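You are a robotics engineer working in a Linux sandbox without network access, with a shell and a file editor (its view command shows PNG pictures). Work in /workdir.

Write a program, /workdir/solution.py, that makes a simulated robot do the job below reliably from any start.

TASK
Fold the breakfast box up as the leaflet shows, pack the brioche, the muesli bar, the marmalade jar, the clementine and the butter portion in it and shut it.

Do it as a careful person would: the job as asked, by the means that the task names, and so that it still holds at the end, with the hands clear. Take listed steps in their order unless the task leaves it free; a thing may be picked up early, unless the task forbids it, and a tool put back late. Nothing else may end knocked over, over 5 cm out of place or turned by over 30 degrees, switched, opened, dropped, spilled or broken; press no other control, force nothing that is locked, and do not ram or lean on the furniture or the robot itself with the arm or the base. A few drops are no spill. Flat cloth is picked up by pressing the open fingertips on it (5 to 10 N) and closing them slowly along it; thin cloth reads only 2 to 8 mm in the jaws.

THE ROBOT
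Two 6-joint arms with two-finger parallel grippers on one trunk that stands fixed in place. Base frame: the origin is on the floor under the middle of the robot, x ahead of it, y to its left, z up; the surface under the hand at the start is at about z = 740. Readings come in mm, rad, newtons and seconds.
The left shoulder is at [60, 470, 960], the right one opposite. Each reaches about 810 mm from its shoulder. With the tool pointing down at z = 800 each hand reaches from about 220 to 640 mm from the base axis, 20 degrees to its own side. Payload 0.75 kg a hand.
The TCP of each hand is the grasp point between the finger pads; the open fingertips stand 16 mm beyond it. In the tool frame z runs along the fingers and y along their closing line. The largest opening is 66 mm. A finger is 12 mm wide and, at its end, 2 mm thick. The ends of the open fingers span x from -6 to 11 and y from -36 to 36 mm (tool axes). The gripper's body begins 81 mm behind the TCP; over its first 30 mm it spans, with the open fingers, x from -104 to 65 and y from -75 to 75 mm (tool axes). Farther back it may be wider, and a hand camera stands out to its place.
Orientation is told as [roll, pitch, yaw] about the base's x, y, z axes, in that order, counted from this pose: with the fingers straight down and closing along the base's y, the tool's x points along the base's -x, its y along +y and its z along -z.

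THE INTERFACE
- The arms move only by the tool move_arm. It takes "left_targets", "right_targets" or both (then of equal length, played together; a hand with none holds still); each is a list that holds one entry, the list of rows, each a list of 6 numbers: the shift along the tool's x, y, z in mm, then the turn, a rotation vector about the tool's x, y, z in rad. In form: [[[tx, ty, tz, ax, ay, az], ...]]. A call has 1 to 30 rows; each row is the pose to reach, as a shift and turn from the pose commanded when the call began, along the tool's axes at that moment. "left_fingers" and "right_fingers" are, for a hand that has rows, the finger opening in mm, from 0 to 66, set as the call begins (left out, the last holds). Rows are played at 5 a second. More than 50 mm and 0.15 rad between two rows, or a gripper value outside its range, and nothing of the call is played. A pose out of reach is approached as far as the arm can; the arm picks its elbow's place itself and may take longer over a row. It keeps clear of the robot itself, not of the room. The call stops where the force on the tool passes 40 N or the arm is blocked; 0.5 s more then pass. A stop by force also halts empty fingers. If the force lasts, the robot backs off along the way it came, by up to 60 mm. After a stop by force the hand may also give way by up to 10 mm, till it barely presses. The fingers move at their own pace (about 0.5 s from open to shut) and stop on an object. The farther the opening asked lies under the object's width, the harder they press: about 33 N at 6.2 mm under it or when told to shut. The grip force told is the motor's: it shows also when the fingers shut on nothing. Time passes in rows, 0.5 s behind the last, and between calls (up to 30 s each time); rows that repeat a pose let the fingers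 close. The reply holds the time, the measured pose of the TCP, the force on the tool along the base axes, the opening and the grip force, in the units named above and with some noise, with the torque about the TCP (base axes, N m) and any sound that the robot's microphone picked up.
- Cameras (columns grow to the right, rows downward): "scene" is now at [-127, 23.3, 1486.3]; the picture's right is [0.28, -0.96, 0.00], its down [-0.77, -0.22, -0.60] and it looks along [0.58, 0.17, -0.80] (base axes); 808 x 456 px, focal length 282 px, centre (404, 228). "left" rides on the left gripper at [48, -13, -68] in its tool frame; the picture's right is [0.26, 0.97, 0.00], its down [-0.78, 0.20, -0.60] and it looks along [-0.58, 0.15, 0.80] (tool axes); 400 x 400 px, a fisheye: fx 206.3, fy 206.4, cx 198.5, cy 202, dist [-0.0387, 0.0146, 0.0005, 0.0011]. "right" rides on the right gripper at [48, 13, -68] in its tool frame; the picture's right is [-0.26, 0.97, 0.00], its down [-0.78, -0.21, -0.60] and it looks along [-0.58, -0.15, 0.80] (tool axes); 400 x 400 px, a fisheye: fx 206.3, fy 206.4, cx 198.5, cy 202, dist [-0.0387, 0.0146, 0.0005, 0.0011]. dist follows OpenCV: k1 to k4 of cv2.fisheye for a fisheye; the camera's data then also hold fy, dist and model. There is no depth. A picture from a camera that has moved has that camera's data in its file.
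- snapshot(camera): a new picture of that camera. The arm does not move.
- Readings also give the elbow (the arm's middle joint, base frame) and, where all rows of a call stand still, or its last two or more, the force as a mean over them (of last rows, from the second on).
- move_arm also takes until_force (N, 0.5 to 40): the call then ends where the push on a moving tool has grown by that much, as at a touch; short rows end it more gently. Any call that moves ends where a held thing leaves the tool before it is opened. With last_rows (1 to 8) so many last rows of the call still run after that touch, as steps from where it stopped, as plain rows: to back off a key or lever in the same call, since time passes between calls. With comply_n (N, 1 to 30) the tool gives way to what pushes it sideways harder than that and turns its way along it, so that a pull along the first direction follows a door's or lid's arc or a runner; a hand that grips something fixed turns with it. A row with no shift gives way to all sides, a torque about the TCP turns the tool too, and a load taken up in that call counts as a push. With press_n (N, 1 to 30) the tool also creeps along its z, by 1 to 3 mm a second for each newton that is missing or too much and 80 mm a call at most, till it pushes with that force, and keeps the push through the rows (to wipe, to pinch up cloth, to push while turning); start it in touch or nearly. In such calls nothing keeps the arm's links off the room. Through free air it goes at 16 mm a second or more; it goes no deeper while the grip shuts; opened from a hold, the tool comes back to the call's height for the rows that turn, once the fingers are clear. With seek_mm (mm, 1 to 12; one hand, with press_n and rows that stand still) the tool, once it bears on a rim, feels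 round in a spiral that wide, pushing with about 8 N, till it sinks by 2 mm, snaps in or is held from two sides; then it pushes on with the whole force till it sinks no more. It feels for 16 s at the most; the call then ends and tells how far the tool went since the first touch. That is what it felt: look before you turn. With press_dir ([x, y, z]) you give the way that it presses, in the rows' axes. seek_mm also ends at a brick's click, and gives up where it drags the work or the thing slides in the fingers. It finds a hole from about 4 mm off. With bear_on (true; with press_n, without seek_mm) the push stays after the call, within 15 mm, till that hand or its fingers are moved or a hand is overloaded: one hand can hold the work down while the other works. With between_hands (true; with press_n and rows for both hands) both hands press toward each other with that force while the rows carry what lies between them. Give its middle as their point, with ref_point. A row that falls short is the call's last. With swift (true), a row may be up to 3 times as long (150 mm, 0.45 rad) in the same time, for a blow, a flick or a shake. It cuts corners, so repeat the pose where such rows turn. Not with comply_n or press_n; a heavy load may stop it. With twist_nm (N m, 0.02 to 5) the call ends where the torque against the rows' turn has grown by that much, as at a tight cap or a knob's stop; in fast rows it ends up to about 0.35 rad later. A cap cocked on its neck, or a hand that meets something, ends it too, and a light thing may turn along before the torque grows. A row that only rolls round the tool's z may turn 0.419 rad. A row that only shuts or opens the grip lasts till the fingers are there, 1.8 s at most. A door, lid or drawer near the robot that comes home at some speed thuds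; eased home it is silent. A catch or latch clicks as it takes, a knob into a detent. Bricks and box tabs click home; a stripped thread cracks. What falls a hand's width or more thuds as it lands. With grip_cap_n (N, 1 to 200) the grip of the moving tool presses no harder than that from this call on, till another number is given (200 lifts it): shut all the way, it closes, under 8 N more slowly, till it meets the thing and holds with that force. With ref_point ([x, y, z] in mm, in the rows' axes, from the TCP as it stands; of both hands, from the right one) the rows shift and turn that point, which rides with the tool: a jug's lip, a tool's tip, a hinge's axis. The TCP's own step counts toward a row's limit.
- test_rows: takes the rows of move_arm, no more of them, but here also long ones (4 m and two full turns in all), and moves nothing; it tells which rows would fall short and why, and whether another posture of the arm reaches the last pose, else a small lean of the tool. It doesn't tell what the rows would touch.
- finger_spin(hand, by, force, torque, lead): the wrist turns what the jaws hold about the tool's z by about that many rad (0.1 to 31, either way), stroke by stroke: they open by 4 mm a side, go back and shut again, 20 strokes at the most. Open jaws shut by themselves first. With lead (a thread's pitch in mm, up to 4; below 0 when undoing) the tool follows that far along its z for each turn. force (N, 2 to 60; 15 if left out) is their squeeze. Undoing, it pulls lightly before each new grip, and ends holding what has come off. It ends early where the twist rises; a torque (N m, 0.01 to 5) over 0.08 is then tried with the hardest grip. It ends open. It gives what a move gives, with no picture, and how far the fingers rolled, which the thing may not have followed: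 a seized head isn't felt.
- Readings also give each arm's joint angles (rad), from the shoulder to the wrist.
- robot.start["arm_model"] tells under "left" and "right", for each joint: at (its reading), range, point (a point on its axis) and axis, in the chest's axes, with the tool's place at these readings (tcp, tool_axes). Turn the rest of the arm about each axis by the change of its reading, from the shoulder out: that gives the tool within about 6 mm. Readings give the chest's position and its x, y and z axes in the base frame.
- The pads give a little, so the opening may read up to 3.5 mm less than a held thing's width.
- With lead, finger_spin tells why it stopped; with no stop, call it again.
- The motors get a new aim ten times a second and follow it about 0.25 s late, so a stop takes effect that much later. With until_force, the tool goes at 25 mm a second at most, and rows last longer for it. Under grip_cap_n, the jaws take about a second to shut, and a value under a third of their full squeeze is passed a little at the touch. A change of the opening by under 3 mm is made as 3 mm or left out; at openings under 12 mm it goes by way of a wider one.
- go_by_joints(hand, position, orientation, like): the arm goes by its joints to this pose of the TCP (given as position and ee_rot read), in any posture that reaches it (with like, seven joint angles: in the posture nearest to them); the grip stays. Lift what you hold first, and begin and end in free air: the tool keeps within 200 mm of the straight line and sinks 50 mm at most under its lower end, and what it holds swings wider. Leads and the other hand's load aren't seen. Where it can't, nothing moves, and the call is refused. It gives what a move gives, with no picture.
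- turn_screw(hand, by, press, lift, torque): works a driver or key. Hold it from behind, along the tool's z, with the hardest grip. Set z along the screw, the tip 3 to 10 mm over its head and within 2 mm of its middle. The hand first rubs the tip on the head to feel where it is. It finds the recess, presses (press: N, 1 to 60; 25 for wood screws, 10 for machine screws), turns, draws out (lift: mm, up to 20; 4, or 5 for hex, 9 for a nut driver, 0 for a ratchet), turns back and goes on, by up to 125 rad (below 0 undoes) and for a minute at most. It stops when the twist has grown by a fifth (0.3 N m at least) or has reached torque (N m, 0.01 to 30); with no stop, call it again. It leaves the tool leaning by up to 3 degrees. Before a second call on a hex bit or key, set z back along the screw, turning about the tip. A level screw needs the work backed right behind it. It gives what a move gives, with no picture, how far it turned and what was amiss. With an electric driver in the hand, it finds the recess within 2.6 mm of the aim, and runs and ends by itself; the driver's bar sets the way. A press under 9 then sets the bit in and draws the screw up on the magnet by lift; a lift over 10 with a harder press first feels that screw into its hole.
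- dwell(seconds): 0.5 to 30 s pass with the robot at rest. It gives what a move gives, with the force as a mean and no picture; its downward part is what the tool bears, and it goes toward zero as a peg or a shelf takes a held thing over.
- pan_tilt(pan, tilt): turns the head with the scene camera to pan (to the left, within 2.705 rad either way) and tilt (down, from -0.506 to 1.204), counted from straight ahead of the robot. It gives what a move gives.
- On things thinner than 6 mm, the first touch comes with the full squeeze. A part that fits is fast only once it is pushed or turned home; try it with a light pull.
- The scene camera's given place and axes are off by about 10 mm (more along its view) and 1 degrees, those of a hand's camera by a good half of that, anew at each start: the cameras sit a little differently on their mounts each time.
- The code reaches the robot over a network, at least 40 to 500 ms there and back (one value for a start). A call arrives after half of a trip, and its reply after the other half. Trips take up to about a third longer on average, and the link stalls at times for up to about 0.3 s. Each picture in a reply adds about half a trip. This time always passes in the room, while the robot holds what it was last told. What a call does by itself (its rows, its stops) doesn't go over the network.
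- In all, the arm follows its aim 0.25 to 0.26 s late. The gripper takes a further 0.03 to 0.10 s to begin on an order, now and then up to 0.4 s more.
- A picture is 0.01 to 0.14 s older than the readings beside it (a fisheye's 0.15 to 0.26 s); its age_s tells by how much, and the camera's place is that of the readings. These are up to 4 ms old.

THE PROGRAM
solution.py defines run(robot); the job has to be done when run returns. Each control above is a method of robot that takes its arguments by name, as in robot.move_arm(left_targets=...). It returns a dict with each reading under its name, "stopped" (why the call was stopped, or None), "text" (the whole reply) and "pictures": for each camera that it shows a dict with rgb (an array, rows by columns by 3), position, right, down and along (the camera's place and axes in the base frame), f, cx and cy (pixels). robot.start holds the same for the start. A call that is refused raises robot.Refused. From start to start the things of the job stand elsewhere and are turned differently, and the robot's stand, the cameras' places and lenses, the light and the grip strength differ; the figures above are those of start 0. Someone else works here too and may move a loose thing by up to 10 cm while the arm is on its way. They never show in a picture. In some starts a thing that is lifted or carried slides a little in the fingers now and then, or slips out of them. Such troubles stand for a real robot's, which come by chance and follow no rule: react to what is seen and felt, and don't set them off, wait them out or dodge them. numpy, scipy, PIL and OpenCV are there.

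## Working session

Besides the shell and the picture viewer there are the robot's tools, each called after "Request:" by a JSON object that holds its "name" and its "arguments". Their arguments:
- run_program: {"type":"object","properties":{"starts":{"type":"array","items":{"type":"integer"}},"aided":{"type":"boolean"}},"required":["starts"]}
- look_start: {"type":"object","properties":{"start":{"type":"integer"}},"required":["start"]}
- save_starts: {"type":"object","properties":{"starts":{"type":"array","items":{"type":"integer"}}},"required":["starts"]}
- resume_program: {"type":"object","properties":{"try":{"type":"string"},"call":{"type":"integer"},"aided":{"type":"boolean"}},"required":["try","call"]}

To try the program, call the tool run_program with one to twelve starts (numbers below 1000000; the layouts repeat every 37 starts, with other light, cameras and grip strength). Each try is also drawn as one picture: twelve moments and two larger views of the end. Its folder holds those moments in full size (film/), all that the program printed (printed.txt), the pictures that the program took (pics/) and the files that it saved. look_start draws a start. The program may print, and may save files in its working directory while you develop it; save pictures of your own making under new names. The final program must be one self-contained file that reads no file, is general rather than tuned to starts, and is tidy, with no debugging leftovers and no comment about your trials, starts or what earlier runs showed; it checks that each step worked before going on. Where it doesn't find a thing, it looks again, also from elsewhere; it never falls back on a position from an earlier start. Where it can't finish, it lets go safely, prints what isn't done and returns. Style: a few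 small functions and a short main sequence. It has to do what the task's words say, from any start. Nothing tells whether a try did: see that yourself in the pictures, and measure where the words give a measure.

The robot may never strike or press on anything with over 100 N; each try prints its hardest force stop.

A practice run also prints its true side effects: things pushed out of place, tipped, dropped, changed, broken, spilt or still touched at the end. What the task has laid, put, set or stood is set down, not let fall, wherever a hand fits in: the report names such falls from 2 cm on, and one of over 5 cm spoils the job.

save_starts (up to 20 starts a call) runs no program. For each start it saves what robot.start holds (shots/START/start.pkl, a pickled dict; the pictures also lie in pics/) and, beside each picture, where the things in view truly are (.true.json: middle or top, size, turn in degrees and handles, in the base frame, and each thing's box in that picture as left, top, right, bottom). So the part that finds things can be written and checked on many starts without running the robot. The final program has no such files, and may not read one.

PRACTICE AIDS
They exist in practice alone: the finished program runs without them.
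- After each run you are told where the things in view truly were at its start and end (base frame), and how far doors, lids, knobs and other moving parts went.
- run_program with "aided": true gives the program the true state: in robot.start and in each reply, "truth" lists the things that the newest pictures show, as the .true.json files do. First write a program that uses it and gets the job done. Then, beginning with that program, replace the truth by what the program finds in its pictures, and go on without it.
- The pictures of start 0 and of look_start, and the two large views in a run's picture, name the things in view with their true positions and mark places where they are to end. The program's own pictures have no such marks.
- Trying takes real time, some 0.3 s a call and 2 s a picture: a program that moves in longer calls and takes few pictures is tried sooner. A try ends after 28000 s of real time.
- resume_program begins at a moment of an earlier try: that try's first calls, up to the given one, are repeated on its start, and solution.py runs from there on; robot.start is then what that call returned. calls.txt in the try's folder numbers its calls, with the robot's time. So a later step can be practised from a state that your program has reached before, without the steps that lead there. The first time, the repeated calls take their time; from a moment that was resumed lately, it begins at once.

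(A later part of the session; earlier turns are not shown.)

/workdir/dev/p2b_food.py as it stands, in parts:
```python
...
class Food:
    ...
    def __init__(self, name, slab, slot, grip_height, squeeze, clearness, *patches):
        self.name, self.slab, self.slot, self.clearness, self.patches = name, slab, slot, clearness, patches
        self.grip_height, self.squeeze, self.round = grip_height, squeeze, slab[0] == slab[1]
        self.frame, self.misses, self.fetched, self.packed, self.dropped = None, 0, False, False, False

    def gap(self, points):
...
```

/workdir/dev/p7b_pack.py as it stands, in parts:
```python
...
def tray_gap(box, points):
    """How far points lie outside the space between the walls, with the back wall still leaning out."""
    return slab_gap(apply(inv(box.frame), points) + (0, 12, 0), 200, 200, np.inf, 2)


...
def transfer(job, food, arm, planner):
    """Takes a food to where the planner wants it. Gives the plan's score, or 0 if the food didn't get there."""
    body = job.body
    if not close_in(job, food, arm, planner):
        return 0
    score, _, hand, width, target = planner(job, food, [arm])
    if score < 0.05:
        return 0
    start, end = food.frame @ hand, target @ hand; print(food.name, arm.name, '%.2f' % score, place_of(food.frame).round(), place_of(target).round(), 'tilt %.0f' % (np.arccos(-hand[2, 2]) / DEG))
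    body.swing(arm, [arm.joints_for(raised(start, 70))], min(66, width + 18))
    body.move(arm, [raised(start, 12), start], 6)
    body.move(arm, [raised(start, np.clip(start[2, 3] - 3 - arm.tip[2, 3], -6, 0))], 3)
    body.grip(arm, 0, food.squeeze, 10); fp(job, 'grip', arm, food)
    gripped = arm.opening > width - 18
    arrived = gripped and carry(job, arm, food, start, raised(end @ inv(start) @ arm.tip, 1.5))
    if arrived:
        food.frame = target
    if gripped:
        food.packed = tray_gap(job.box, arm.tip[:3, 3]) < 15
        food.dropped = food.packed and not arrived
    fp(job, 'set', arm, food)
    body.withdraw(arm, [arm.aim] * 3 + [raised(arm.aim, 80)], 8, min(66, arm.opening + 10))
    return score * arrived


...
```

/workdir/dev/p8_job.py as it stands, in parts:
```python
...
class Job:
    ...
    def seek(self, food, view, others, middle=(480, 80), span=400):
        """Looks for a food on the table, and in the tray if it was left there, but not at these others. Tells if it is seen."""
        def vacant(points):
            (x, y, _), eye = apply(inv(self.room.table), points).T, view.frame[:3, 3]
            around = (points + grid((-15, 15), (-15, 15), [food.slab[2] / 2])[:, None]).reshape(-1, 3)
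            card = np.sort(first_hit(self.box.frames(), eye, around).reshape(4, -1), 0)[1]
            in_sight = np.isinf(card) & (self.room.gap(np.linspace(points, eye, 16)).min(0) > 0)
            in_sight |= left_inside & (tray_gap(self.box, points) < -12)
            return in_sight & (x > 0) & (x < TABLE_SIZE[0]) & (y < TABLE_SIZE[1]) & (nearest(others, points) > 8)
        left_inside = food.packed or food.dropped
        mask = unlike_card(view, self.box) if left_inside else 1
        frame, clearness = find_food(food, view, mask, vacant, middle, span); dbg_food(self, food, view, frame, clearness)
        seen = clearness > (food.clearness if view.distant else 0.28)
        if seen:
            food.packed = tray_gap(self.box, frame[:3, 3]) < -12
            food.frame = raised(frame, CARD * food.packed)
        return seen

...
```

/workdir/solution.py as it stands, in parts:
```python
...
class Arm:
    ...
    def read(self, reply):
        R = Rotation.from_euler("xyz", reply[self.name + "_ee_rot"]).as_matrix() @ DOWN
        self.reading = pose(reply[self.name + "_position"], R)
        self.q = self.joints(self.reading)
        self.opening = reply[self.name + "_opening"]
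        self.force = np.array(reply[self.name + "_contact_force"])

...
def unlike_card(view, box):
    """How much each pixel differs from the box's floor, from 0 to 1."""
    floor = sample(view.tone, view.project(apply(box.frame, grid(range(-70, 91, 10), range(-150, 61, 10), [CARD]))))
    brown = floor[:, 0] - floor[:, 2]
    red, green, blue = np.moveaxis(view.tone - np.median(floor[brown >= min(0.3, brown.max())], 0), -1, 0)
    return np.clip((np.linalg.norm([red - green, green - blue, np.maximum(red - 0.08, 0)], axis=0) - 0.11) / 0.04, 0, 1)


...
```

View /tmp/o.png

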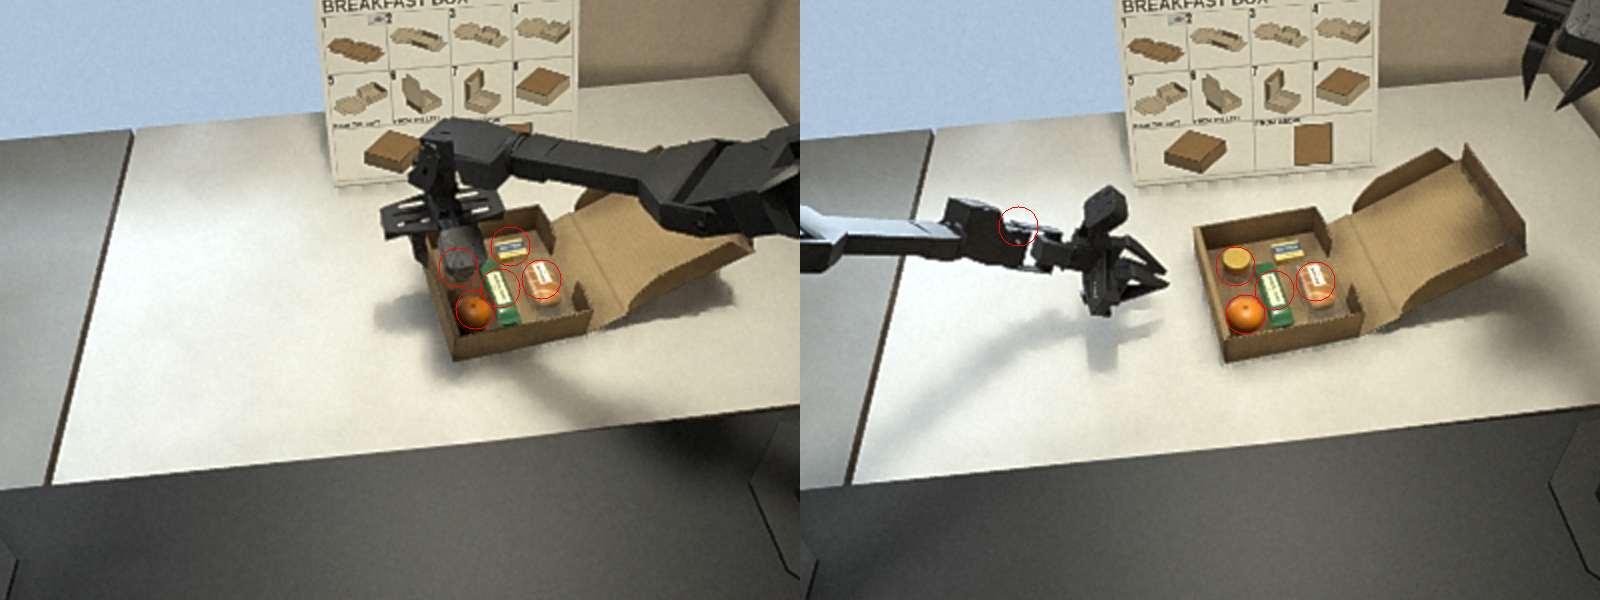

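```bash
cd /workdir; python - <<'E'
def sub(p,a,b):
    s=open(p).read(); assert s.count(a)==1,(p,a); open(p,'w').write(s.replace(a,b))
sub('dev/p8_job.py','in_sight |= left_inside & (','in_sight |= food.left_inside & (')
sub('dev/p8_job.py','''        left_inside = food.packed or food.dropped
        mask = unlike_card(view, self.box) if left_inside else 1
''','''        mask = unlike_card(view, self.box) if food.left_inside else 1
''')
sub('dev/p7b_pack.py','food.packed = tray_gap(job.box, arm.tip','food.packed = food.left_inside = tray_gap(job.box, arm.tip')
sub('dev/p2b_food.py','''        self.frame, self.misses, self.fetched, self.packed, self.dropped = None, 0, False, False, False
''','''        self.frame, self.misses = None, 0
        self.fetched = self.packed = self.left_inside = self.dropped = False
''')
E
./final; diff /tmp/sol_139.py solution.py; python -c "import solution"; cp solution.py /tmp/sol_141.py
python - <<'E'
for l in (32,20,7,36,1,24,26,27,31,35,0,2): print(l+37*5,end=', ')
E
```

```text
423c423,424
<         self.frame, self.misses, self.fetched, self.packed, self.dropped = None, 0, False, False, False
---
>         self.frame, self.misses = None, 0
>         self.fetched = self.packed = self.left_inside = self.dropped = False
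722,723c723,724
< def find_table(view):
<     """The frame at the near right corner of the table."""
---
> def find_table(view, leaflet):
>     """The frame at the near right corner of the table, from its other edges and the dark floor that may show before it."""
725,726c726,729
<     sides = [((150, width, 0), (depth - 30, width, 0), (0, 1, 0)), ((150, 0, 0), (depth - 30, 0, 0), (0, -1, 0)),
<              ((depth, 30, 0), (depth, width - 30, 0), (1.5, 0, 0))]
---
>     sides = [(np.linspace((150, y, 0), (depth - 30, y, 0), 16), (0, way, 0)) for y, way in ((width, 1), (0, -1))]
>     sides.append((np.linspace((depth, 30, 0), (depth, width - 30, 0), 35), (1.5, 0, 0)))
>     rims = [np.concatenate([points + d * np.array(out) for points, out in sides]) for d in (-14, 10)]
>     sheet = [(LEAFLET_SLOPE * z, s * (LEAFLET_WIDTH / 2 + 20), z) for s in (-1, 1) for z in (0, LEAFLET_HEIGHT + 15)[::s]]
727a731,734
>     cv2.fillConvexPoly(tone, view.project(apply(leaflet, sheet)).astype(np.int32), [np.nan] * 3)
>     strip = grid(range(235, 400, 10), range(-600, 1, 50), [TABLE], [1])
>     red, _, blue = sample(view.tone, view.project(strip[:, :3])).T
>     light = 1.0 * (blue > blue.max() - 0.35) - (red < red.max() - 0.8)
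730,732c737,739
<         inner, outer = (sample(tone, view.project(spread(places, np.concatenate(
<             [np.linspace(a, b, 16) + d * np.array(out) for a, b, out in sides])))) for d in (-14, 10))
<         return np.sqrt(np.minimum(np.abs(inner - outer).max(-1), 0.4)).mean(1)
---
>         inner, outer = (sample(tone, view.project(spread(places, rim))) for rim in rims)
>         edges = np.sqrt(np.nan_to_num(np.minimum(np.abs(inner - outer).max(-1), 0.4), nan=0.08))
>         return edges.mean(1) + (np.tanh(np.linalg.inv(lying(places))[:, 0] @ strip.T / 10) * light).mean(1)
1591c1598
<         food.packed = tray_gap(job.box, arm.tip[:3, 3]) < 15
---
>         food.packed = food.left_inside = tray_gap(job.box, arm.tip[:3, 3]) < 15
1619c1626,1628
<     view, astray = job.view(), [food for food in job.room.food if food.dropped or not food.packed]
---
>     def astray(foods):
>         return [food for food in foods if food.dropped or not food.packed]
>     view, due = job.view(), astray(job.room.food)
1621c1630
<     return job.locate_food(job.overviews(), astray) if astray else job.locate_food([view], job.room.food)
---
>     return astray(job.locate_food(job.overviews(), due) if due else job.locate_food([view], job.room.food))
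1679c1688
<         """Looks for a food on the table, or in the tray if it was dropped, but not at these others. Tells if it is seen."""
---
>         """Looks for a food on the table, and in the tray if it was left there, but not at these others. Tells if it is seen."""
1685c1694
<             in_sight |= food.dropped & (tray_gap(self.box, points) < -12)
---
>             in_sight |= food.left_inside & (tray_gap(self.box, points) < -12)
1687c1696
<         mask = unlike_card(view, self.box) if food.dropped else 1
---
>         mask = unlike_card(view, self.box) if food.left_inside else 1
1696c1705
<         """Finds these foods, or those that aren't packed yet, on the table in as many of these views as it takes."""
---
>         """Finds these foods, or those that aren't packed yet, in as many of these views as it takes."""
1736c1745,1746
<         self.head, self.room = scene.frame, Room(find_leaflet(scene), find_table(scene))
---
>         self.head, leaflet = scene.frame, find_leaflet(scene)
>         self.room = Room(leaflet, find_table(scene, leaflet))
217, 205, 192, 221, 186, 209, 211, 212, 216, 220, 185, 187, 
```

Request:
{"name": "run_program", "arguments": {"starts": [143,217,205,192,221,186,209,211,216,220,185,187]}}

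```text
start 143: the simulator could not run this start; take another

start 217: the simulator could not run this start; take another

start 205: the simulator could not run this start; take another

start 192: the simulator could not run this start; take another

start 221: the simulator could not run this start; take another

start 186: the simulator could not run this start; take another

start 209: the simulator could not run this start; take another

start 211: the simulator could not run this start; take another

start 216: the simulator could not run this start; take another

start 220: the simulator could not run this start; take another

start 185: the simulator could not run this start; take another

start 187: the simulator could not run this start; take another
```

```bash
cd /workdir; df -h . /tmp; df -i . | tail -1; free -m; du -sh runs; ls -d runs/14[1-9]* 2>/dev/null; ls -la runs/141_start143 2>/dev/null; ps -eo pid,user,etime,rss,cmd | cut -c1-140 | tail -12; python -m py_compile solution.py && echo compiles
```

```text
Filesystem      Size  Used Avail Use% Mounted on
/dev/vda        252G   16G   66G  20% /
/dev/vda        252G   16G   66G  20% /
/dev/vda       16777216 90153 16687063    1% /
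               total        used        free      shared  buff/cache   available
Mem:            3984         408        3119          13         740        3576
Swap:              0           0           0
15G	runs
runs/141_start143
runs/141_start185
runs/141_start186
runs/141_start187
runs/141_start192
runs/141_start205
runs/141_start209
runs/141_start211
runs/141_start216
runs/141_start217
runs/141_start220
runs/141_start221
total 116
drwxr-xr-x   4 agent agent  4096 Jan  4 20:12 .
drwxr-xr-x 292 agent agent 12288 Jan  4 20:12 ..
drwxr-xr-x   2 agent agent 12288 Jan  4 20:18 .link
drwxr-xr-x   2 agent agent  4096 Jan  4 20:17 pics
-rw-r--r--   1 agent agent     0 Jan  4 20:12 printed.txt
-rw-r--r--   1 agent agent 84928 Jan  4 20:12 solution.py
20855 root           09:36     0 [kworker/0:0-virtio_vsock]
20868 root           09:11     0 [kworker/1:1-virtio_vsock]
20869 root           09:04     0 [kworker/u8:2-ext4-rsv-conversion]
20870 root           08:59     0 [kworker/u8:3-events_unbound]
21047 root           04:02     0 [kworker/1:0-virtio_vsock]
21048 root           03:55     0 [kworker/0:2-cgroup_free]
21049 root           03:02     0 [kworker/u8:5]
21078 agent          00:00  3236 bash /dev/fd/3
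21079 agent          00:00  2940 bash /dev/fd/3
21089 agent          00:00  4152 ps -eo pid,user,etime,rss,cmd
21090 agent          00:00  3364 cut -c1-140
21091 agent          00:00  3304 tail -12
compiles
```

```bash
cd /workdir; for d in runs/141_*; do echo $d $(ls $d/pics 2>/dev/null | grep -c png) $(ls $d/pics 2>/dev/null| tail -1) $(wc -c < $d/printed.txt); done
```

```text
runs/141_start143 57 200_scene.png 0
runs/141_start185 57 215_scene.png 0
runs/141_start186 65 226_scene.png 0
runs/141_start187 57 200_scene.png 0
runs/141_start192 62 216_scene.png 0
runs/141_start205 61 215_scene.png 0
runs/141_start209 58 204_scene.png 0
runs/141_start211 65 223_scene.png 0
runs/141_start216 65 219_scene.png 0
runs/141_start217 57 200_scene.png 0
runs/141_start220 65 225_scene.png 0
runs/141_start221 63 224_scene.png 0
```

Request:
{"name": "run_program", "arguments": {"starts": [180]}}

```text
start 180: the program ran to its end; ended at 1639 s after 644 calls; force stops 0; side effects: none; picture: runs/142_start180/film.png
truly, at the start (base frame, mm): breakfast box middle [416.0, -218.0, 741.0], turned 155.0 degrees; brioche middle [309.0, 101.0, 757.0], turned 174.0 degrees; breakfast box inside top [415.0, -220.0, 743.0], turned 155.0 degrees; muesli bar middle [481.0, 190.0, 749.0], turned -75.0 degrees; marmalade jar middle [630.0, 215.0, 760.0], turned -121.0 degrees; clementine middle [588.0, 85.0, 759.0], turned 148.0 degrees; butter portion middle [279.0, 12.0, 748.0], turned 169.0 degrees; breakfast box front wall middle [469.0, -104.0, 741.0], turned to -0.0 degrees (shut 90.0, open 0.0); breakfast box right front ear middle [349.0, -52.0, 741.0], turned to -0.0 degrees (shut 90.0, open 0.0); breakfast box right side middle [298.0, -163.0,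 741.0], turned to 0.0 degrees (shut 90.0, open 0.0); breakfast box wall top middle [482.0, -75.0, 741.0], turned to -0.0 degrees (shut 90.0, open 0.0); breakfast box inner wall middle [496.0, -46.0, 741.0], turned to -0.0 degrees (shut 90.0, open 0.0); breakfast box left front ear middle [586.0, -162.0, 741.0], turned to -0.0 degrees (shut 90.0, open 0.0); breakfast box left side middle [535.0, -273.0, 741.0], turned to 0.0 degrees (shut 90.0, open 0.0); breakfast box back wall middle [363.0, -332.0, 741.0], turned to -0.0 degrees (shut 90.0, open 0.0); breakfast box right back ear middle [246.0, -275.0, 741.0], turned to 0.0 degrees (shut 90.0, open 0.0)
truly, at the end (base frame, mm): brioche middle [409.0, -239.0, 760.0], turned 1.0 degrees; breakfast box inside top [424.0, -185.0, 743.0], turned -179.0 degrees; breakfast box back wall middle [425.0, -281.0, 771.0], turned to 87.9 degrees (shut 90.0, open 0.0); breakfast box right back ear middle [353.0, -278.0, 771.0], turned to 89.5 degrees (shut 90.0, open 0.0); breakfast box left back ear middle [497.0, -276.0, 771.0], turned to 89.5 degrees (shut 90.0, open 0.0); name card middle [372.0, 559.0, 766.0], turned -84.0 degrees; name card middle [325.0, 554.0, 766.0], turned -84.0 degrees; breakfast box lid middle [424.0, -191.0, 798.0], turned to 92.9 degrees (shut 90.0, open 0.0); card holder middle [348.0, 557.0, 748.0], turned -84.0 degrees; hopper lid middle [486.0, 587.0, 756.0], turned -84.0 degrees; breakfast box right lid wing middle [328.0, -188.0, 775.0], turned to 90.8 degrees (shut 90.0, open 0.0); breakfast box left lid wing middle [521.0, -186.0, 775.0], turned to 89.5 degrees (shut 90.0, open 0.0); breakfast box right side middle [322.0, -185.0, 771.0], turned to 89.7 degrees (shut 90.0, open 0.0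); breakfast box left side middle [526.0, -182.0, 771.0], turned to 89.7 degrees (shut 90.0, open 0.0); cereal hopper middle [488.0, 721.0, 789.0], turned -84.0 degrees; breakfast box wall top middle [423.0, -90.0, 800.0], turned to 82.1 degrees (shut 90.0, open 0.0)
truly, parts that move: breakfast box front wall turns from 90 (shut) to 0 (open) degrees: -0 at the start, -2.3 to 91.2 on the way, 89.6 at the end; breakfast box right front ear turns from 90 (shut) to 0 (open) degrees: -0 at the start, -24.2 to 149.8 on the way, 89.6 at the end; breakfast box right side turns from 90 (shut) to 0 (open) degrees: 0 at the start, -0.1 to 146 on the way, 89.7 at the end; breakfast box wall top turns from 90 (shut) to 0 (open) degrees: -0 at the start, -0.8 to 94 on the way, 82.1 at the end; breakfast box inner wall turns from 90 (shut) to 0 (open) degrees: -0 at the start, -0.6 to 117.1 on the way, 97.1 at the end; breakfast box left front ear turns from 90 (shut) to 0 (open) degrees: -0 at the start, -20.3 to 147.1 on the way, 89.6 at the end; breakfast box left side turns from 90 (shut) to 0 (open) degrees: 0 at the start, -0.1 to 145.1 on the way, 89.7 at the end; breakfast box back wall turns from 90 (shut) to 0 (open) degrees: -0 at the start, -1 to 90.4 on the way, 87.9 at the end
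The box is folded, packed and shut.
```

Request:
{"name": "run_program", "arguments": {"starts": [143,242,229,258,223,246,248,249,253,257,222,224]}}

```text
start 143: the program ran to its end; ended at 1530 s after 639 calls; force stops 1, the hardest at 40 N; side effects: none; picture: runs/143_start143/film.png
truly, at the start (base frame, mm): breakfast box middle [416.0, -218.0, 741.0], turned 155.0 degrees; brioche middle [309.0, 101.0, 757.0], turned 174.0 degrees; breakfast box inside top [416.0, -220.0, 743.0], turned 155.0 degrees; muesli bar middle [481.0, 190.0, 749.0], turned -75.0 degrees; marmalade jar middle [630.0, 216.0, 760.0], turned -121.0 degrees; clementine middle [588.0, 85.0, 759.0], turned 148.0 degrees; butter portion middle [279.0, 12.0, 748.0], turned 169.0 degrees; breakfast box right front ear middle [349.0, -52.0, 741.0], turned to -0.0 degrees (shut 90.0, open 0.0); breakfast box right side middle [298.0, -163.0, 741.0], turned to 0.0 degrees (shut 90.0, open 0.0); breakfast box front wall middle [469.0, -104.0, 741.0], turned to -0.0 degrees (shut 90.0, open 0.0); breakfast box right back ear middle [246.0, -275.0, 741.0], turned to 0.0 degrees (shut 90.0, open 0.0); breakfast box wall top middle [482.0, -74.0, 741.0], turned to -0.0 degrees (shut 90.0, open 0.0); breakfast box inner wall middle [496.0, -46.0, 741.0], turned to -0.0 degrees (shut 90.0, open 0.0); breakfast box back wall middle [364.0, -332.0, 741.0], turned to -0.0 degrees (shut 90.0, open 0.0); breakfast box left front ear middle [586.0, -161.0, 741.0], turned to -0.0 degrees (shut 90.0, open 0.0); breakfast box right lid wing middle [203.0, -395.0, 741.0], turned to 0.0 degrees (shut 90.0, open 0.0)
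truly, at the end (base frame, mm): breakfast box inside top [426.0, -184.0, 743.0], turned -179.0 degrees; breakfast box back wall middle [427.0, -280.0, 771.0], turned to 87.8 degrees (shut 90.0, open 0.0); breakfast box right back ear middle [355.0, -277.0, 771.0], turned to 89.5 degrees (shut 90.0, open 0.0); breakfast box left back ear middle [499.0, -275.0, 771.0], turned to 89.5 degrees (shut 90.0, open 0.0); name card middle [372.0, 559.0, 766.0], turned -84.0 degrees; name card middle [324.0, 554.0, 766.0], turned -84.0 degrees; breakfast box lid middle [426.0, -190.0, 800.0], turned to 92.0 degrees (shut 90.0, open 0.0); card holder middle [348.0, 557.0, 748.0], turned -84.0 degrees; hopper lid middle [486.0, 588.0, 756.0], turned -84.0 degrees; breakfast box right lid wing middle [329.0, -187.0, 777.0], turned to 89.9 degrees (shut 90.0, open 0.0); breakfast box left lid wing middle [523.0, -185.0, 777.0], turned to 89.2 degrees (shut 90.0, open 0.0); breakfast box right side middle [324.0, -184.0, 771.0], turned to 89.7 degrees (shut 90.0, open 0.0); breakfast box left side middle [527.0, -182.0, 771.0], turned to 89.7 degrees (shut 90.0, open 0.0); cereal hopper middle [488.0, 721.0, 789.0], turned -84.0 degrees; breakfast box wall top middle [425.0, -89.0, 800.0], turned to 83.1 degrees (shut 90.0, open 0.0); cereal chute middle [376.0, 730.0, 782.0], turned -84.0 degrees
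truly, parts that move: breakfast box right front ear turns from 90 (shut) to 0 (open) degrees: -0 at the start, -25 to 150.1 on the way, 89.6 at the end; breakfast box right side turns from 90 (shut) to 0 (open) degrees: 0 at the start, -0.3 to 146.2 on the way, 89.7 at the end; breakfast box front wall turns from 90 (shut) to 0 (open) degrees: -0 at the start, -4.2 to 91.1 on the way, 89.6 at the end; breakfast box right back ear turns from 90 (shut) to 0 (open) degrees: 0 at the start, -23.4 to 149.3 on the way, 89.5 at the end; breakfast box wall top turns from 90 (shut) to 0 (open) degrees: -0 at the start, -2.3 to 94.4 on the way, 83.1 at the end; breakfast box inner wall turns from 90 (shut) to 0 (open) degrees: -0 at the start, -2 to 118.6 on the way, 96.1 at the end; breakfast box back wall turns from 90 (shut) to 0 (open) degrees: -0 at the start, -0.8 to 90.4 on the way, 87.8 at the end; breakfast box left front ear turns from 90 (shut) to 0 (open) degrees: -0 at the start, -21.1 to 146.8 on the way, 89.6 at the end
The box is folded, packed and shut.

start 242: the program ran to its end; ended at 1826 s after 718 calls; force stops 0; side effects: none; picture: runs/143_start242/film.png
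truly, at the start (base frame, mm): breakfast box middle [454.0, -276.0, 741.0], turned -160.0 degrees; brioche middle [324.0, 71.0, 757.0], turned -143.0 degrees; breakfast box inside top [455.0, -278.0, 743.0], turned -160.0 degrees; muesli bar middle [622.0, 163.0, 749.0], turned 132.0 degrees; marmalade jar middle [561.0, -19.0, 760.0], turned 44.0 degrees; clementine middle [443.0, 70.0, 759.0], turned 37.0 degrees; butter portion middle [349.0, 205.0, 748.0], turned 155.0 degrees; breakfast box right front ear middle [289.0, -207.0, 741.0], turned to -0.0 degrees (shut 90.0, open 0.0); breakfast box wall top middle [399.0, -128.0, 741.0], turned to -0.0 degrees (shut 90.0, open 0.0); breakfast box inner wall middle [388.0, -98.0, 741.0], turned to -0.0 degrees (shut 90.0, open 0.0); breakfast box front wall middle [410.0, -158.0, 741.0], turned to -0.0 degrees (shut 90.0, open 0.0); breakfast box right side middle [332.0, -322.0, 741.0], turned to 0.0 degrees (shut 90.0, open 0.0); breakfast box left front ear middle [534.0, -116.0, 741.0], turned to -0.0 degrees (shut 90.0, open 0.0); breakfast box left side middle [577.0, -230.0, 741.0], turned to 0.0 degrees (shut 90.0, open 0.0); breakfast box right back ear middle [375.0, -436.0, 741.0], turned to 0.0 degrees (shut 90.0, open 0.0); breakfast box back wall middle [498.0, -394.0, 741.0], turned to -0.0 degrees (shut 90.0, open 0.0)
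truly, at the end (base frame, mm): breakfast box inside top [438.0, -168.0, 743.0], turned -173.0 degrees; breakfast box back wall middle [449.0, -264.0, 771.0], turned to 87.8 degrees (shut 90.0, open 0.0); breakfast box right back ear middle [377.0, -268.0, 771.0], turned to 89.5 degrees (shut 90.0, open 0.0); name card middle [401.0, 562.0, 766.0], turned -85.0 degrees; name card middle [354.0, 557.0, 766.0], turned -85.0 degrees; breakfast box left back ear middle [520.0, -251.0, 771.0], turned to 89.5 degrees (shut 90.0, open 0.0); card holder middle [378.0, 560.0, 748.0], turned -85.0 degrees; breakfast box lid middle [439.0, -174.0, 798.0], turned to 92.9 degrees (shut 90.0, open 0.0); hopper lid middle [515.0, 590.0, 756.0], turned -85.0 degrees; breakfast box right lid wing middle [341.0, -182.0, 775.0], turned to 88.6 degrees (shut 90.0, open 0.0); breakfast box right side middle [337.0, -179.0, 771.0], turned to 89.6 degrees (shut 90.0, open 0.0); breakfast box left lid wing middle [535.0, -159.0, 775.0], turned to 88.8 degrees (shut 90.0, open 0.0); breakfast box left side middle [539.0, -155.0, 771.0], turned to 89.6 degrees (shut 90.0, open 0.0); cereal hopper middle [518.0, 723.0, 789.0], turned -85.0 degrees; cereal chute middle [407.0, 733.0, 782.0], turned -85.0 degrees; breakfast box wall top middle [427.0, -74.0, 800.0], turned to 81.4 degrees (shut 90.0, open 0.0)
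truly, parts that move: breakfast box right front ear turns from 90 (shut) to 0 (open) degrees: -0 at the start, -21.1 to 149.5 on the way, 89.6 at the end; breakfast box wall top turns from 90 (shut) to 0 (open) degrees: -0 at the start, -0.7 to 92.1 on the way, 81.4 at the end; breakfast box inner wall turns from 90 (shut) to 0 (open) degrees: -0 at the start, -0.5 to 116.8 on the way, 97.9 at the end; breakfast box front wall turns from 90 (shut) to 0 (open) degrees: -0 at the start, -2.1 to 90.9 on the way, 89.6 at the end; breakfast box right side turns from 90 (shut) to 0 (open) degrees: 0 at the start, 0 to 145.4 on the way, 89.6 at the end; breakfast box left front ear turns from 90 (shut) to 0 (open) degrees: -0 at the start, -21 to 148.6 on the way, 89.6 at the end; breakfast box left side turns from 90 (shut) to 0 (open) degrees: 0 at the start, -0.1 to 145.4 on the way, 89.6 at the end; breakfast box right back ear turns from 90 (shut) to 0 (open) degrees: 0 at the start, -22.9 to 148.7 on the way, 89.5 at the end
The box is folded, packed and shut.

start 229: the program ran to its end; ended at 1675 s after 690 calls; force stops 1, the hardest at 40 N; side effects: none; picture: runs/143_start229/film.png
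truly, at the start (base frame, mm): breakfast box middle [435.0, -220.0, 741.0], turned -166.0 degrees; brioche middle [386.0, 236.0, 757.0], turned -118.0 degrees; breakfast box inside top [435.0, -221.0, 743.0], turned -166.0 degrees; muesli bar middle [514.0, 193.0, 749.0], turned 66.0 degrees; marmalade jar middle [598.0, 91.0, 760.0], turned 16.0 degrees; clementine middle [305.0, 34.0, 759.0], turned -4.0 degrees; butter portion middle [303.0, 155.0, 748.0], turned -69.0 degrees; breakfast box front wall middle [404.0, -98.0, 741.0], turned to -0.0 degrees (shut 90.0, open 0.0); breakfast box wall top middle [396.0, -66.0, 741.0], turned to -0.0 degrees (shut 90.0, open 0.0); breakfast box right front ear middle [278.0, -132.0, 741.0], turned to -0.0 degrees (shut 90.0, open 0.0); breakfast box right side middle [308.0, -251.0, 741.0], turned to 0.0 degrees (shut 90.0, open 0.0); breakfast box inner wall middle [388.0, -35.0, 741.0], turned to -0.0 degrees (shut 90.0, open 0.0); breakfast box left front ear middle [531.0, -69.0, 741.0], turned to -0.0 degrees (shut 90.0, open 0.0); breakfast box left side middle [561.0, -188.0, 741.0], turned to 0.0 degrees (shut 90.0, open 0.0); breakfast box back wall middle [465.0, -342.0, 741.0], turned to -0.0 degrees (shut 90.0, open 0.0); breakfast box right back ear middle [338.0, -370.0, 741.0], turned to 0.0 degrees (shut 90.0, open 0.0)
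truly, at the end (base frame, mm): breakfast box inside top [419.0, -183.0, 743.0], turned -180.0 degrees; breakfast box back wall middle [419.0, -279.0, 771.0], turned to 87.9 degrees (shut 90.0, open 0.0); breakfast box left back ear middle [491.0, -275.0, 771.0], turned to 89.5 degrees (shut 90.0, open 0.0); breakfast box right back ear middle [347.0, -275.0, 771.0], turned to 89.5 degrees (shut 90.0, open 0.0); name card middle [387.0, 580.0, 766.0], turned -83.0 degrees; name card middle [339.0, 574.0, 766.0], turned -83.0 degrees; breakfast box lid middle [419.0, -189.0, 797.0], turned to 93.7 degrees (shut 90.0, open 0.0); card holder middle [363.0, 577.0, 748.0], turned -83.0 degrees; hopper lid middle [500.0, 611.0, 756.0], turned -83.0 degrees; breakfast box left lid wing middle [516.0, -185.0, 774.0], turned to 88.2 degrees (shut 90.0, open 0.0); breakfast box right lid wing middle [322.0, -186.0, 774.0], turned to 89.8 degrees (shut 90.0, open 0.0); breakfast box left side middle [520.0, -181.0, 771.0], turned to 89.6 degrees (shut 90.0, open 0.0); breakfast box right side middle [317.0, -182.0, 771.0], turned to 89.6 degrees (shut 90.0, open 0.0); breakfast box wall top middle [419.0, -88.0, 800.0], turned to 82.6 degrees (shut 90.0, open 0.0); cereal hopper middle [499.0, 744.0, 789.0], turned -83.0 degrees; breakfast box lid flap middle [419.0, -96.0, 770.0], turned to 86.2 degrees (shut 90.0, open 0.0)
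truly, parts that move: breakfast box front wall turns from 90 (shut) to 0 (open) degrees: -0 at the start, -2 to 91 on the way, 89.6 at the end; breakfast box wall top turns from 90 (shut) to 0 (open) degrees: -0 at the start, -0.6 to 93.4 on the way, 82.6 at the end; breakfast box right front ear turns from 90 (shut) to 0 (open) degrees: -0 at the start, -20.8 to 149.6 on the way, 89.6 at the end; breakfast box right side turns from 90 (shut) to 0 (open) degrees: 0 at the start, 0 to 145.3 on the way, 89.6 at the end; breakfast box inner wall turns from 90 (shut) to 0 (open) degrees: -0 at the start, -0.4 to 116.9 on the way, 96.6 at the end; breakfast box left front ear turns from 90 (shut) to 0 (open) degrees: -0 at the start, -21.8 to 149 on the way, 89.6 at the end; breakfast box left side turns from 90 (shut) to 0 (open) degrees: 0 at the start, -0.1 to 145.7 on the way, 89.6 at the end; breakfast box back wall turns from 90 (shut) to 0 (open) degrees: -0 at the start, -0.6 to 88.3 on the way, 87.9 at the end
The box is folded, packed and shut.

start 258: the program ran to its end; ended at 2052 s after 849 calls; force stops 3, the hardest at 60 N; side effects: none; picture: runs/143_start258/film.png
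truly, at the start (base frame, mm): breakfast box middle [425.0, -339.0, 741.0], turned 177.0 degrees; brioche middle [343.0, -73.0, 757.0], turned 143.0 degrees; breakfast box inside top [425.0, -340.0, 743.0], turned 177.0 degrees; muesli bar middle [612.0, -90.0, 749.0], turned -174.0 degrees; marmalade jar middle [545.0, 87.0, 760.0], turned 75.0 degrees; clementine middle [475.0, -1.0, 759.0], turned -134.0 degrees; butter portion middle [685.0, -175.0, 748.0], turned 64.0 degrees; breakfast box back wall middle [419.0, -464.0, 741.0], turned to -0.0 degrees (shut 90.0, open 0.0); breakfast box left side middle [556.0, -346.0, 741.0], turned to 0.0 degrees (shut 90.0, open 0.0); breakfast box left back ear middle [549.0, -468.0, 741.0], turned to 0.0 degrees (shut 90.0, open 0.0); breakfast box inner wall middle [435.0, -149.0, 741.0], turned to -0.0 degrees (shut 90.0, open 0.0); breakfast box right side middle [295.0, -332.0, 741.0], turned to 0.0 degrees (shut 90.0, open 0.0); breakfast box right back ear middle [289.0, -454.0, 741.0], turned to 0.0 degrees (shut 90.0, open 0.0); breakfast box front wall middle [432.0, -213.0, 741.0], turned to -0.0 degrees (shut 90.0, open 0.0); breakfast box wall top middle [433.0, -181.0, 741.0], turned to -0.0 degrees (shut 90.0, open 0.0); breakfast box lid middle [413.0, -585.0, 741.0], turned to 0.0 degrees (shut 90.0, open 0.0)
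truly, at the end (base frame, mm): breakfast box inside top [440.0, -164.0, 743.0], turned -173.0 degrees; name card middle [432.0, 398.0, 766.0], turned -93.0 degrees; name card middle [480.0, 396.0, 766.0], turned -93.0 degrees; card holder middle [456.0, 397.0, 748.0], turned -93.0 degrees; cereal chute middle [510.0, 564.0, 782.0], turned -93.0 degrees; breakfast box right back ear middle [380.0, -265.0, 771.0], turned to 89.5 degrees (shut 90.0, open 0.0); breakfast box back wall middle [452.0, -260.0, 771.0], turned to 87.9 degrees (shut 90.0, open 0.0); paddle wheel middle [411.0, 570.0, 760.0], turned -93.0 degrees; breakfast box left back ear middle [523.0, -246.0, 771.0], turned to 89.5 degrees (shut 90.0, open 0.0); cereal hopper middle [619.0, 538.0, 789.0], turned -93.0 degrees; hopper lid middle [596.0, 406.0, 756.0], turned -93.0 degrees; breakfast box lid middle [441.0, -170.0, 798.0], turned to 93.1 degrees (shut 90.0, open 0.0); breakfast box right lid wing middle [343.0, -179.0, 775.0], turned to 88.2 degrees (shut 90.0, open 0.0); breakfast box right side middle [339.0, -175.0, 771.0], turned to 89.7 degrees (shut 90.0, open 0.0); breakfast box left lid wing middle [537.0, -154.0, 775.0], turned to 89.2 degrees (shut 90.0, open 0.0); leaflet middle [767.0, -460.0, 873.0], turned -88.0 degrees
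truly, parts that move: breakfast box back wall turns from 90 (shut) to 0 (open) degrees: -0 at the start, -2.1 to 88.2 on the way, 87.9 at the end; breakfast box left side turns from 90 (shut) to 0 (open) degrees: 0 at the start, -0.4 to 146.3 on the way, 89.7 at the end; breakfast box left back ear turns from 90 (shut) to 0 (open) degrees: 0 at the start, -24.9 to 150 on the way, 89.5 at the end; breakfast box inner wall turns from 90 (shut) to 0 (open) degrees: -0 at the start, -2.3 to 113.5 on the way, 95.4 at the end; breakfast box right side turns from 90 (shut) to 0 (open) degrees: 0 at the start, -0.1 to 146 on the way, 89.7 at the end; breakfast box right back ear turns from 90 (shut) to 0 (open) degrees: 0 at the start, -24.2 to 149.6 on the way, 89.5 at the end; breakfast box front wall turns from 90 (shut) to 0 (open) degrees: -0 at the start, -4.8 to 90.7 on the way, 89.5 at the end; breakfast box wall top turns from 90 (shut) to 0 (open) degrees: -0 at the start, -2.7 to 94.1 on the way, 83.9 at the end
The box is folded, packed and shut.

start 223: the program ran to its end; ended at 1598 s after 656 calls; force stops 0; side effects: none; picture: runs/143_start223/film.png
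truly, at the start (base frame, mm): breakfast box middle [452.0, -145.0, 741.0], turned 169.0 degrees; brioche middle [305.0, 127.0, 757.0], turned -62.0 degrees; breakfast box inside top [451.0, -147.0, 743.0], turned 169.0 degrees; muesli bar middle [440.0, 258.0, 749.0], turned -86.0 degrees; marmalade jar middle [509.0, 284.0, 760.0], turned 15.0 degrees; clementine middle [574.0, 181.0, 759.0], turned 60.0 degrees; butter portion middle [498.0, 153.0, 748.0], turned 16.0 degrees; breakfast box right side middle [323.0, -120.0, 741.0], turned to 0.0 degrees (shut 90.0, open 0.0); breakfast box front wall middle [476.0, -22.0, 741.0], turned to -0.0 degrees (shut 90.0, open 0.0); breakfast box right front ear middle [347.0, 0.0, 741.0], turned to -0.0 degrees (shut 90.0, open 0.0); breakfast box back wall middle [427.0, -269.0, 741.0], turned to -0.0 degrees (shut 90.0, open 0.0); breakfast box right back ear middle [300.0, -240.0, 741.0], turned to 0.0 degrees (shut 90.0, open 0.0); breakfast box wall top middle [482.0, 10.0, 741.0], turned to -0.0 degrees (shut 90.0, open 0.0); breakfast box inner wall middle [488.0, 41.0, 741.0], turned to -0.0 degrees (shut 90.0, open 0.0); breakfast box left side middle [580.0, -171.0, 741.0], turned to 0.0 degrees (shut 90.0, open 0.0); breakfast box left front ear middle [603.0, -50.0, 741.0], turned to -0.0 degrees (shut 90.0, open 0.0)
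truly, at the end (base frame, mm): breakfast box inside top [431.0, -167.0, 743.0], turned -174.0 degrees; breakfast box back wall middle [441.0, -262.0, 771.0], turned to 87.9 degrees (shut 90.0, open 0.0); breakfast box right back ear middle [369.0, -266.0, 770.0], turned to 89.5 degrees (shut 90.0, open 0.0); breakfast box left back ear middle [512.0, -250.0, 771.0], turned to 89.7 degrees (shut 90.0, open 0.0); breakfast box lid middle [431.0, -172.0, 796.0], turned to 94.1 degrees (shut 90.0, open 0.0); name card middle [364.0, 627.0, 766.0], turned -84.0 degrees; name card middle [316.0, 621.0, 766.0], turned -84.0 degrees; breakfast box right lid wing middle [334.0, -180.0, 773.0], turned to 88.3 degrees (shut 90.0, open 0.0); card holder middle [340.0, 624.0, 748.0], turned -84.0 degrees; breakfast box right side middle [330.0, -176.0, 771.0], turned to 90.2 degrees (shut 90.0, open 0.0); breakfast box left lid wing middle [528.0, -159.0, 773.0], turned to 89.0 degrees (shut 90.0, open 0.0); hopper lid middle [477.0, 656.0, 756.0], turned -84.0 degrees; breakfast box left side middle [532.0, -154.0, 771.0], turned to 89.6 degrees (shut 90.0, open 0.0); breakfast box wall top middle [420.0, -72.0, 800.0], turned to 82.0 degrees (shut 90.0, open 0.0)
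truly, parts that move: breakfast box right side turns from 90 (shut) to 0 (open) degrees: 0 at the start, -0.1 to 146.3 on the way, 90.2 at the end; breakfast box front wall turns from 90 (shut) to 0 (open) degrees: -0 at the start, -2.3 to 91.2 on the way, 89.6 at the end; breakfast box right front ear turns from 90 (shut) to 0 (open) degrees: -0 at the start, -24.5 to 150.3 on the way, 89.6 at the end; breakfast box back wall turns from 90 (shut) to 0 (open) degrees: -0 at the start, -1 to 87.9 on the way, 87.9 at the end; breakfast box right back ear turns from 90 (shut) to 0 (open) degrees: 0 at the start, -23.6 to 149.6 on the way, 89.5 at the end; breakfast box wall top turns from 90 (shut) to 0 (open) degrees: -0 at the start, -0.1 to 93.8 on the way, 82 at the end; breakfast box inner wall turns from 90 (shut) to 0 (open) degrees: -0 at the start, -0 to 119.1 on the way, 97.2 at the end; breakfast box left side turns from 90 (shut) to 0 (open) degrees: 0 at the start, -0.7 to 145.4 on the way, 89.6 at the end
The box is folded, packed and shut.

start 246: the program ran to its end; ended at 1857 s after 729 calls; force stops 0; side effects: none; picture: runs/143_start246/film.png
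truly, at the start (base frame, mm): breakfast box middle [406.0, -31.0, 741.0], turned 157.0 degrees; brioche middle [272.0, 241.0, 757.0], turned -112.0 degrees; breakfast box inside top [405.0, -32.0, 743.0], turned 157.0 degrees; muesli bar middle [464.0, 245.0, 749.0], turned -6.0 degrees; marmalade jar middle [608.0, 202.0, 760.0], turned -144.0 degrees; clementine middle [612.0, 115.0, 759.0], turned -157.0 degrees; butter portion middle [543.0, 386.0, 748.0], turned -70.0 degrees; breakfast box right side middle [286.0, 21.0, 741.0], turned to 0.0 degrees (shut 90.0, open 0.0); breakfast box right back ear middle [238.0, -92.0, 741.0], turned to 0.0 degrees (shut 90.0, open 0.0); breakfast box back wall middle [356.0, -146.0, 741.0], turned to -0.0 degrees (shut 90.0, open 0.0); breakfast box right front ear middle [334.0, 133.0, 741.0], turned to -0.0 degrees (shut 90.0, open 0.0); breakfast box front wall middle [456.0, 85.0, 741.0], turned to -0.0 degrees (shut 90.0, open 0.0); breakfast box right lid wing middle [197.0, -213.0, 741.0], turned to 0.0 degrees (shut 90.0, open 0.0); breakfast box wall top middle [468.0, 114.0, 741.0], turned to -0.0 degrees (shut 90.0, open 0.0); breakfast box lid middle [309.0, -257.0, 741.0], turned to -0.0 degrees (shut 90.0, open 0.0); breakfast box left side middle [526.0, -82.0, 741.0], turned to 0.0 degrees (shut 90.0, open 0.0)
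truly, at the end (base frame, mm): breakfast box inside top [431.0, -125.0, 743.0], turned -173.0 degrees; breakfast box back wall middle [443.0, -221.0, 771.0], turned to 87.9 degrees (shut 90.0, open 0.0); breakfast box right back ear middle [370.0, -225.0, 771.0], turned to 89.5 degrees (shut 90.0, open 0.0); breakfast box left back ear middle [514.0, -208.0, 771.0], turned to 89.5 degrees (shut 90.0, open 0.0); breakfast box lid middle [432.0, -131.0, 797.0], turned to 93.8 degrees (shut 90.0, open 0.0); name card middle [352.0, 668.0, 766.0], turned -83.0 degrees; name card middle [304.0, 662.0, 766.0], turned -83.0 degrees; breakfast box right lid wing middle [336.0, -139.0, 774.0], turned to 90.2 degrees (shut 90.0, open 0.0); breakfast box right side middle [330.0, -135.0, 771.0], turned to 89.6 degrees (shut 90.0, open 0.0); card holder middle [328.0, 665.0, 748.0], turned -83.0 degrees; breakfast box left lid wing middle [528.0, -117.0, 774.0], turned to 90.9 degrees (shut 90.0, open 0.0); hopper lid middle [465.0, 699.0, 756.0], turned -83.0 degrees; breakfast box left side middle [532.0, -112.0, 771.0], turned to 89.6 degrees (shut 90.0, open 0.0)
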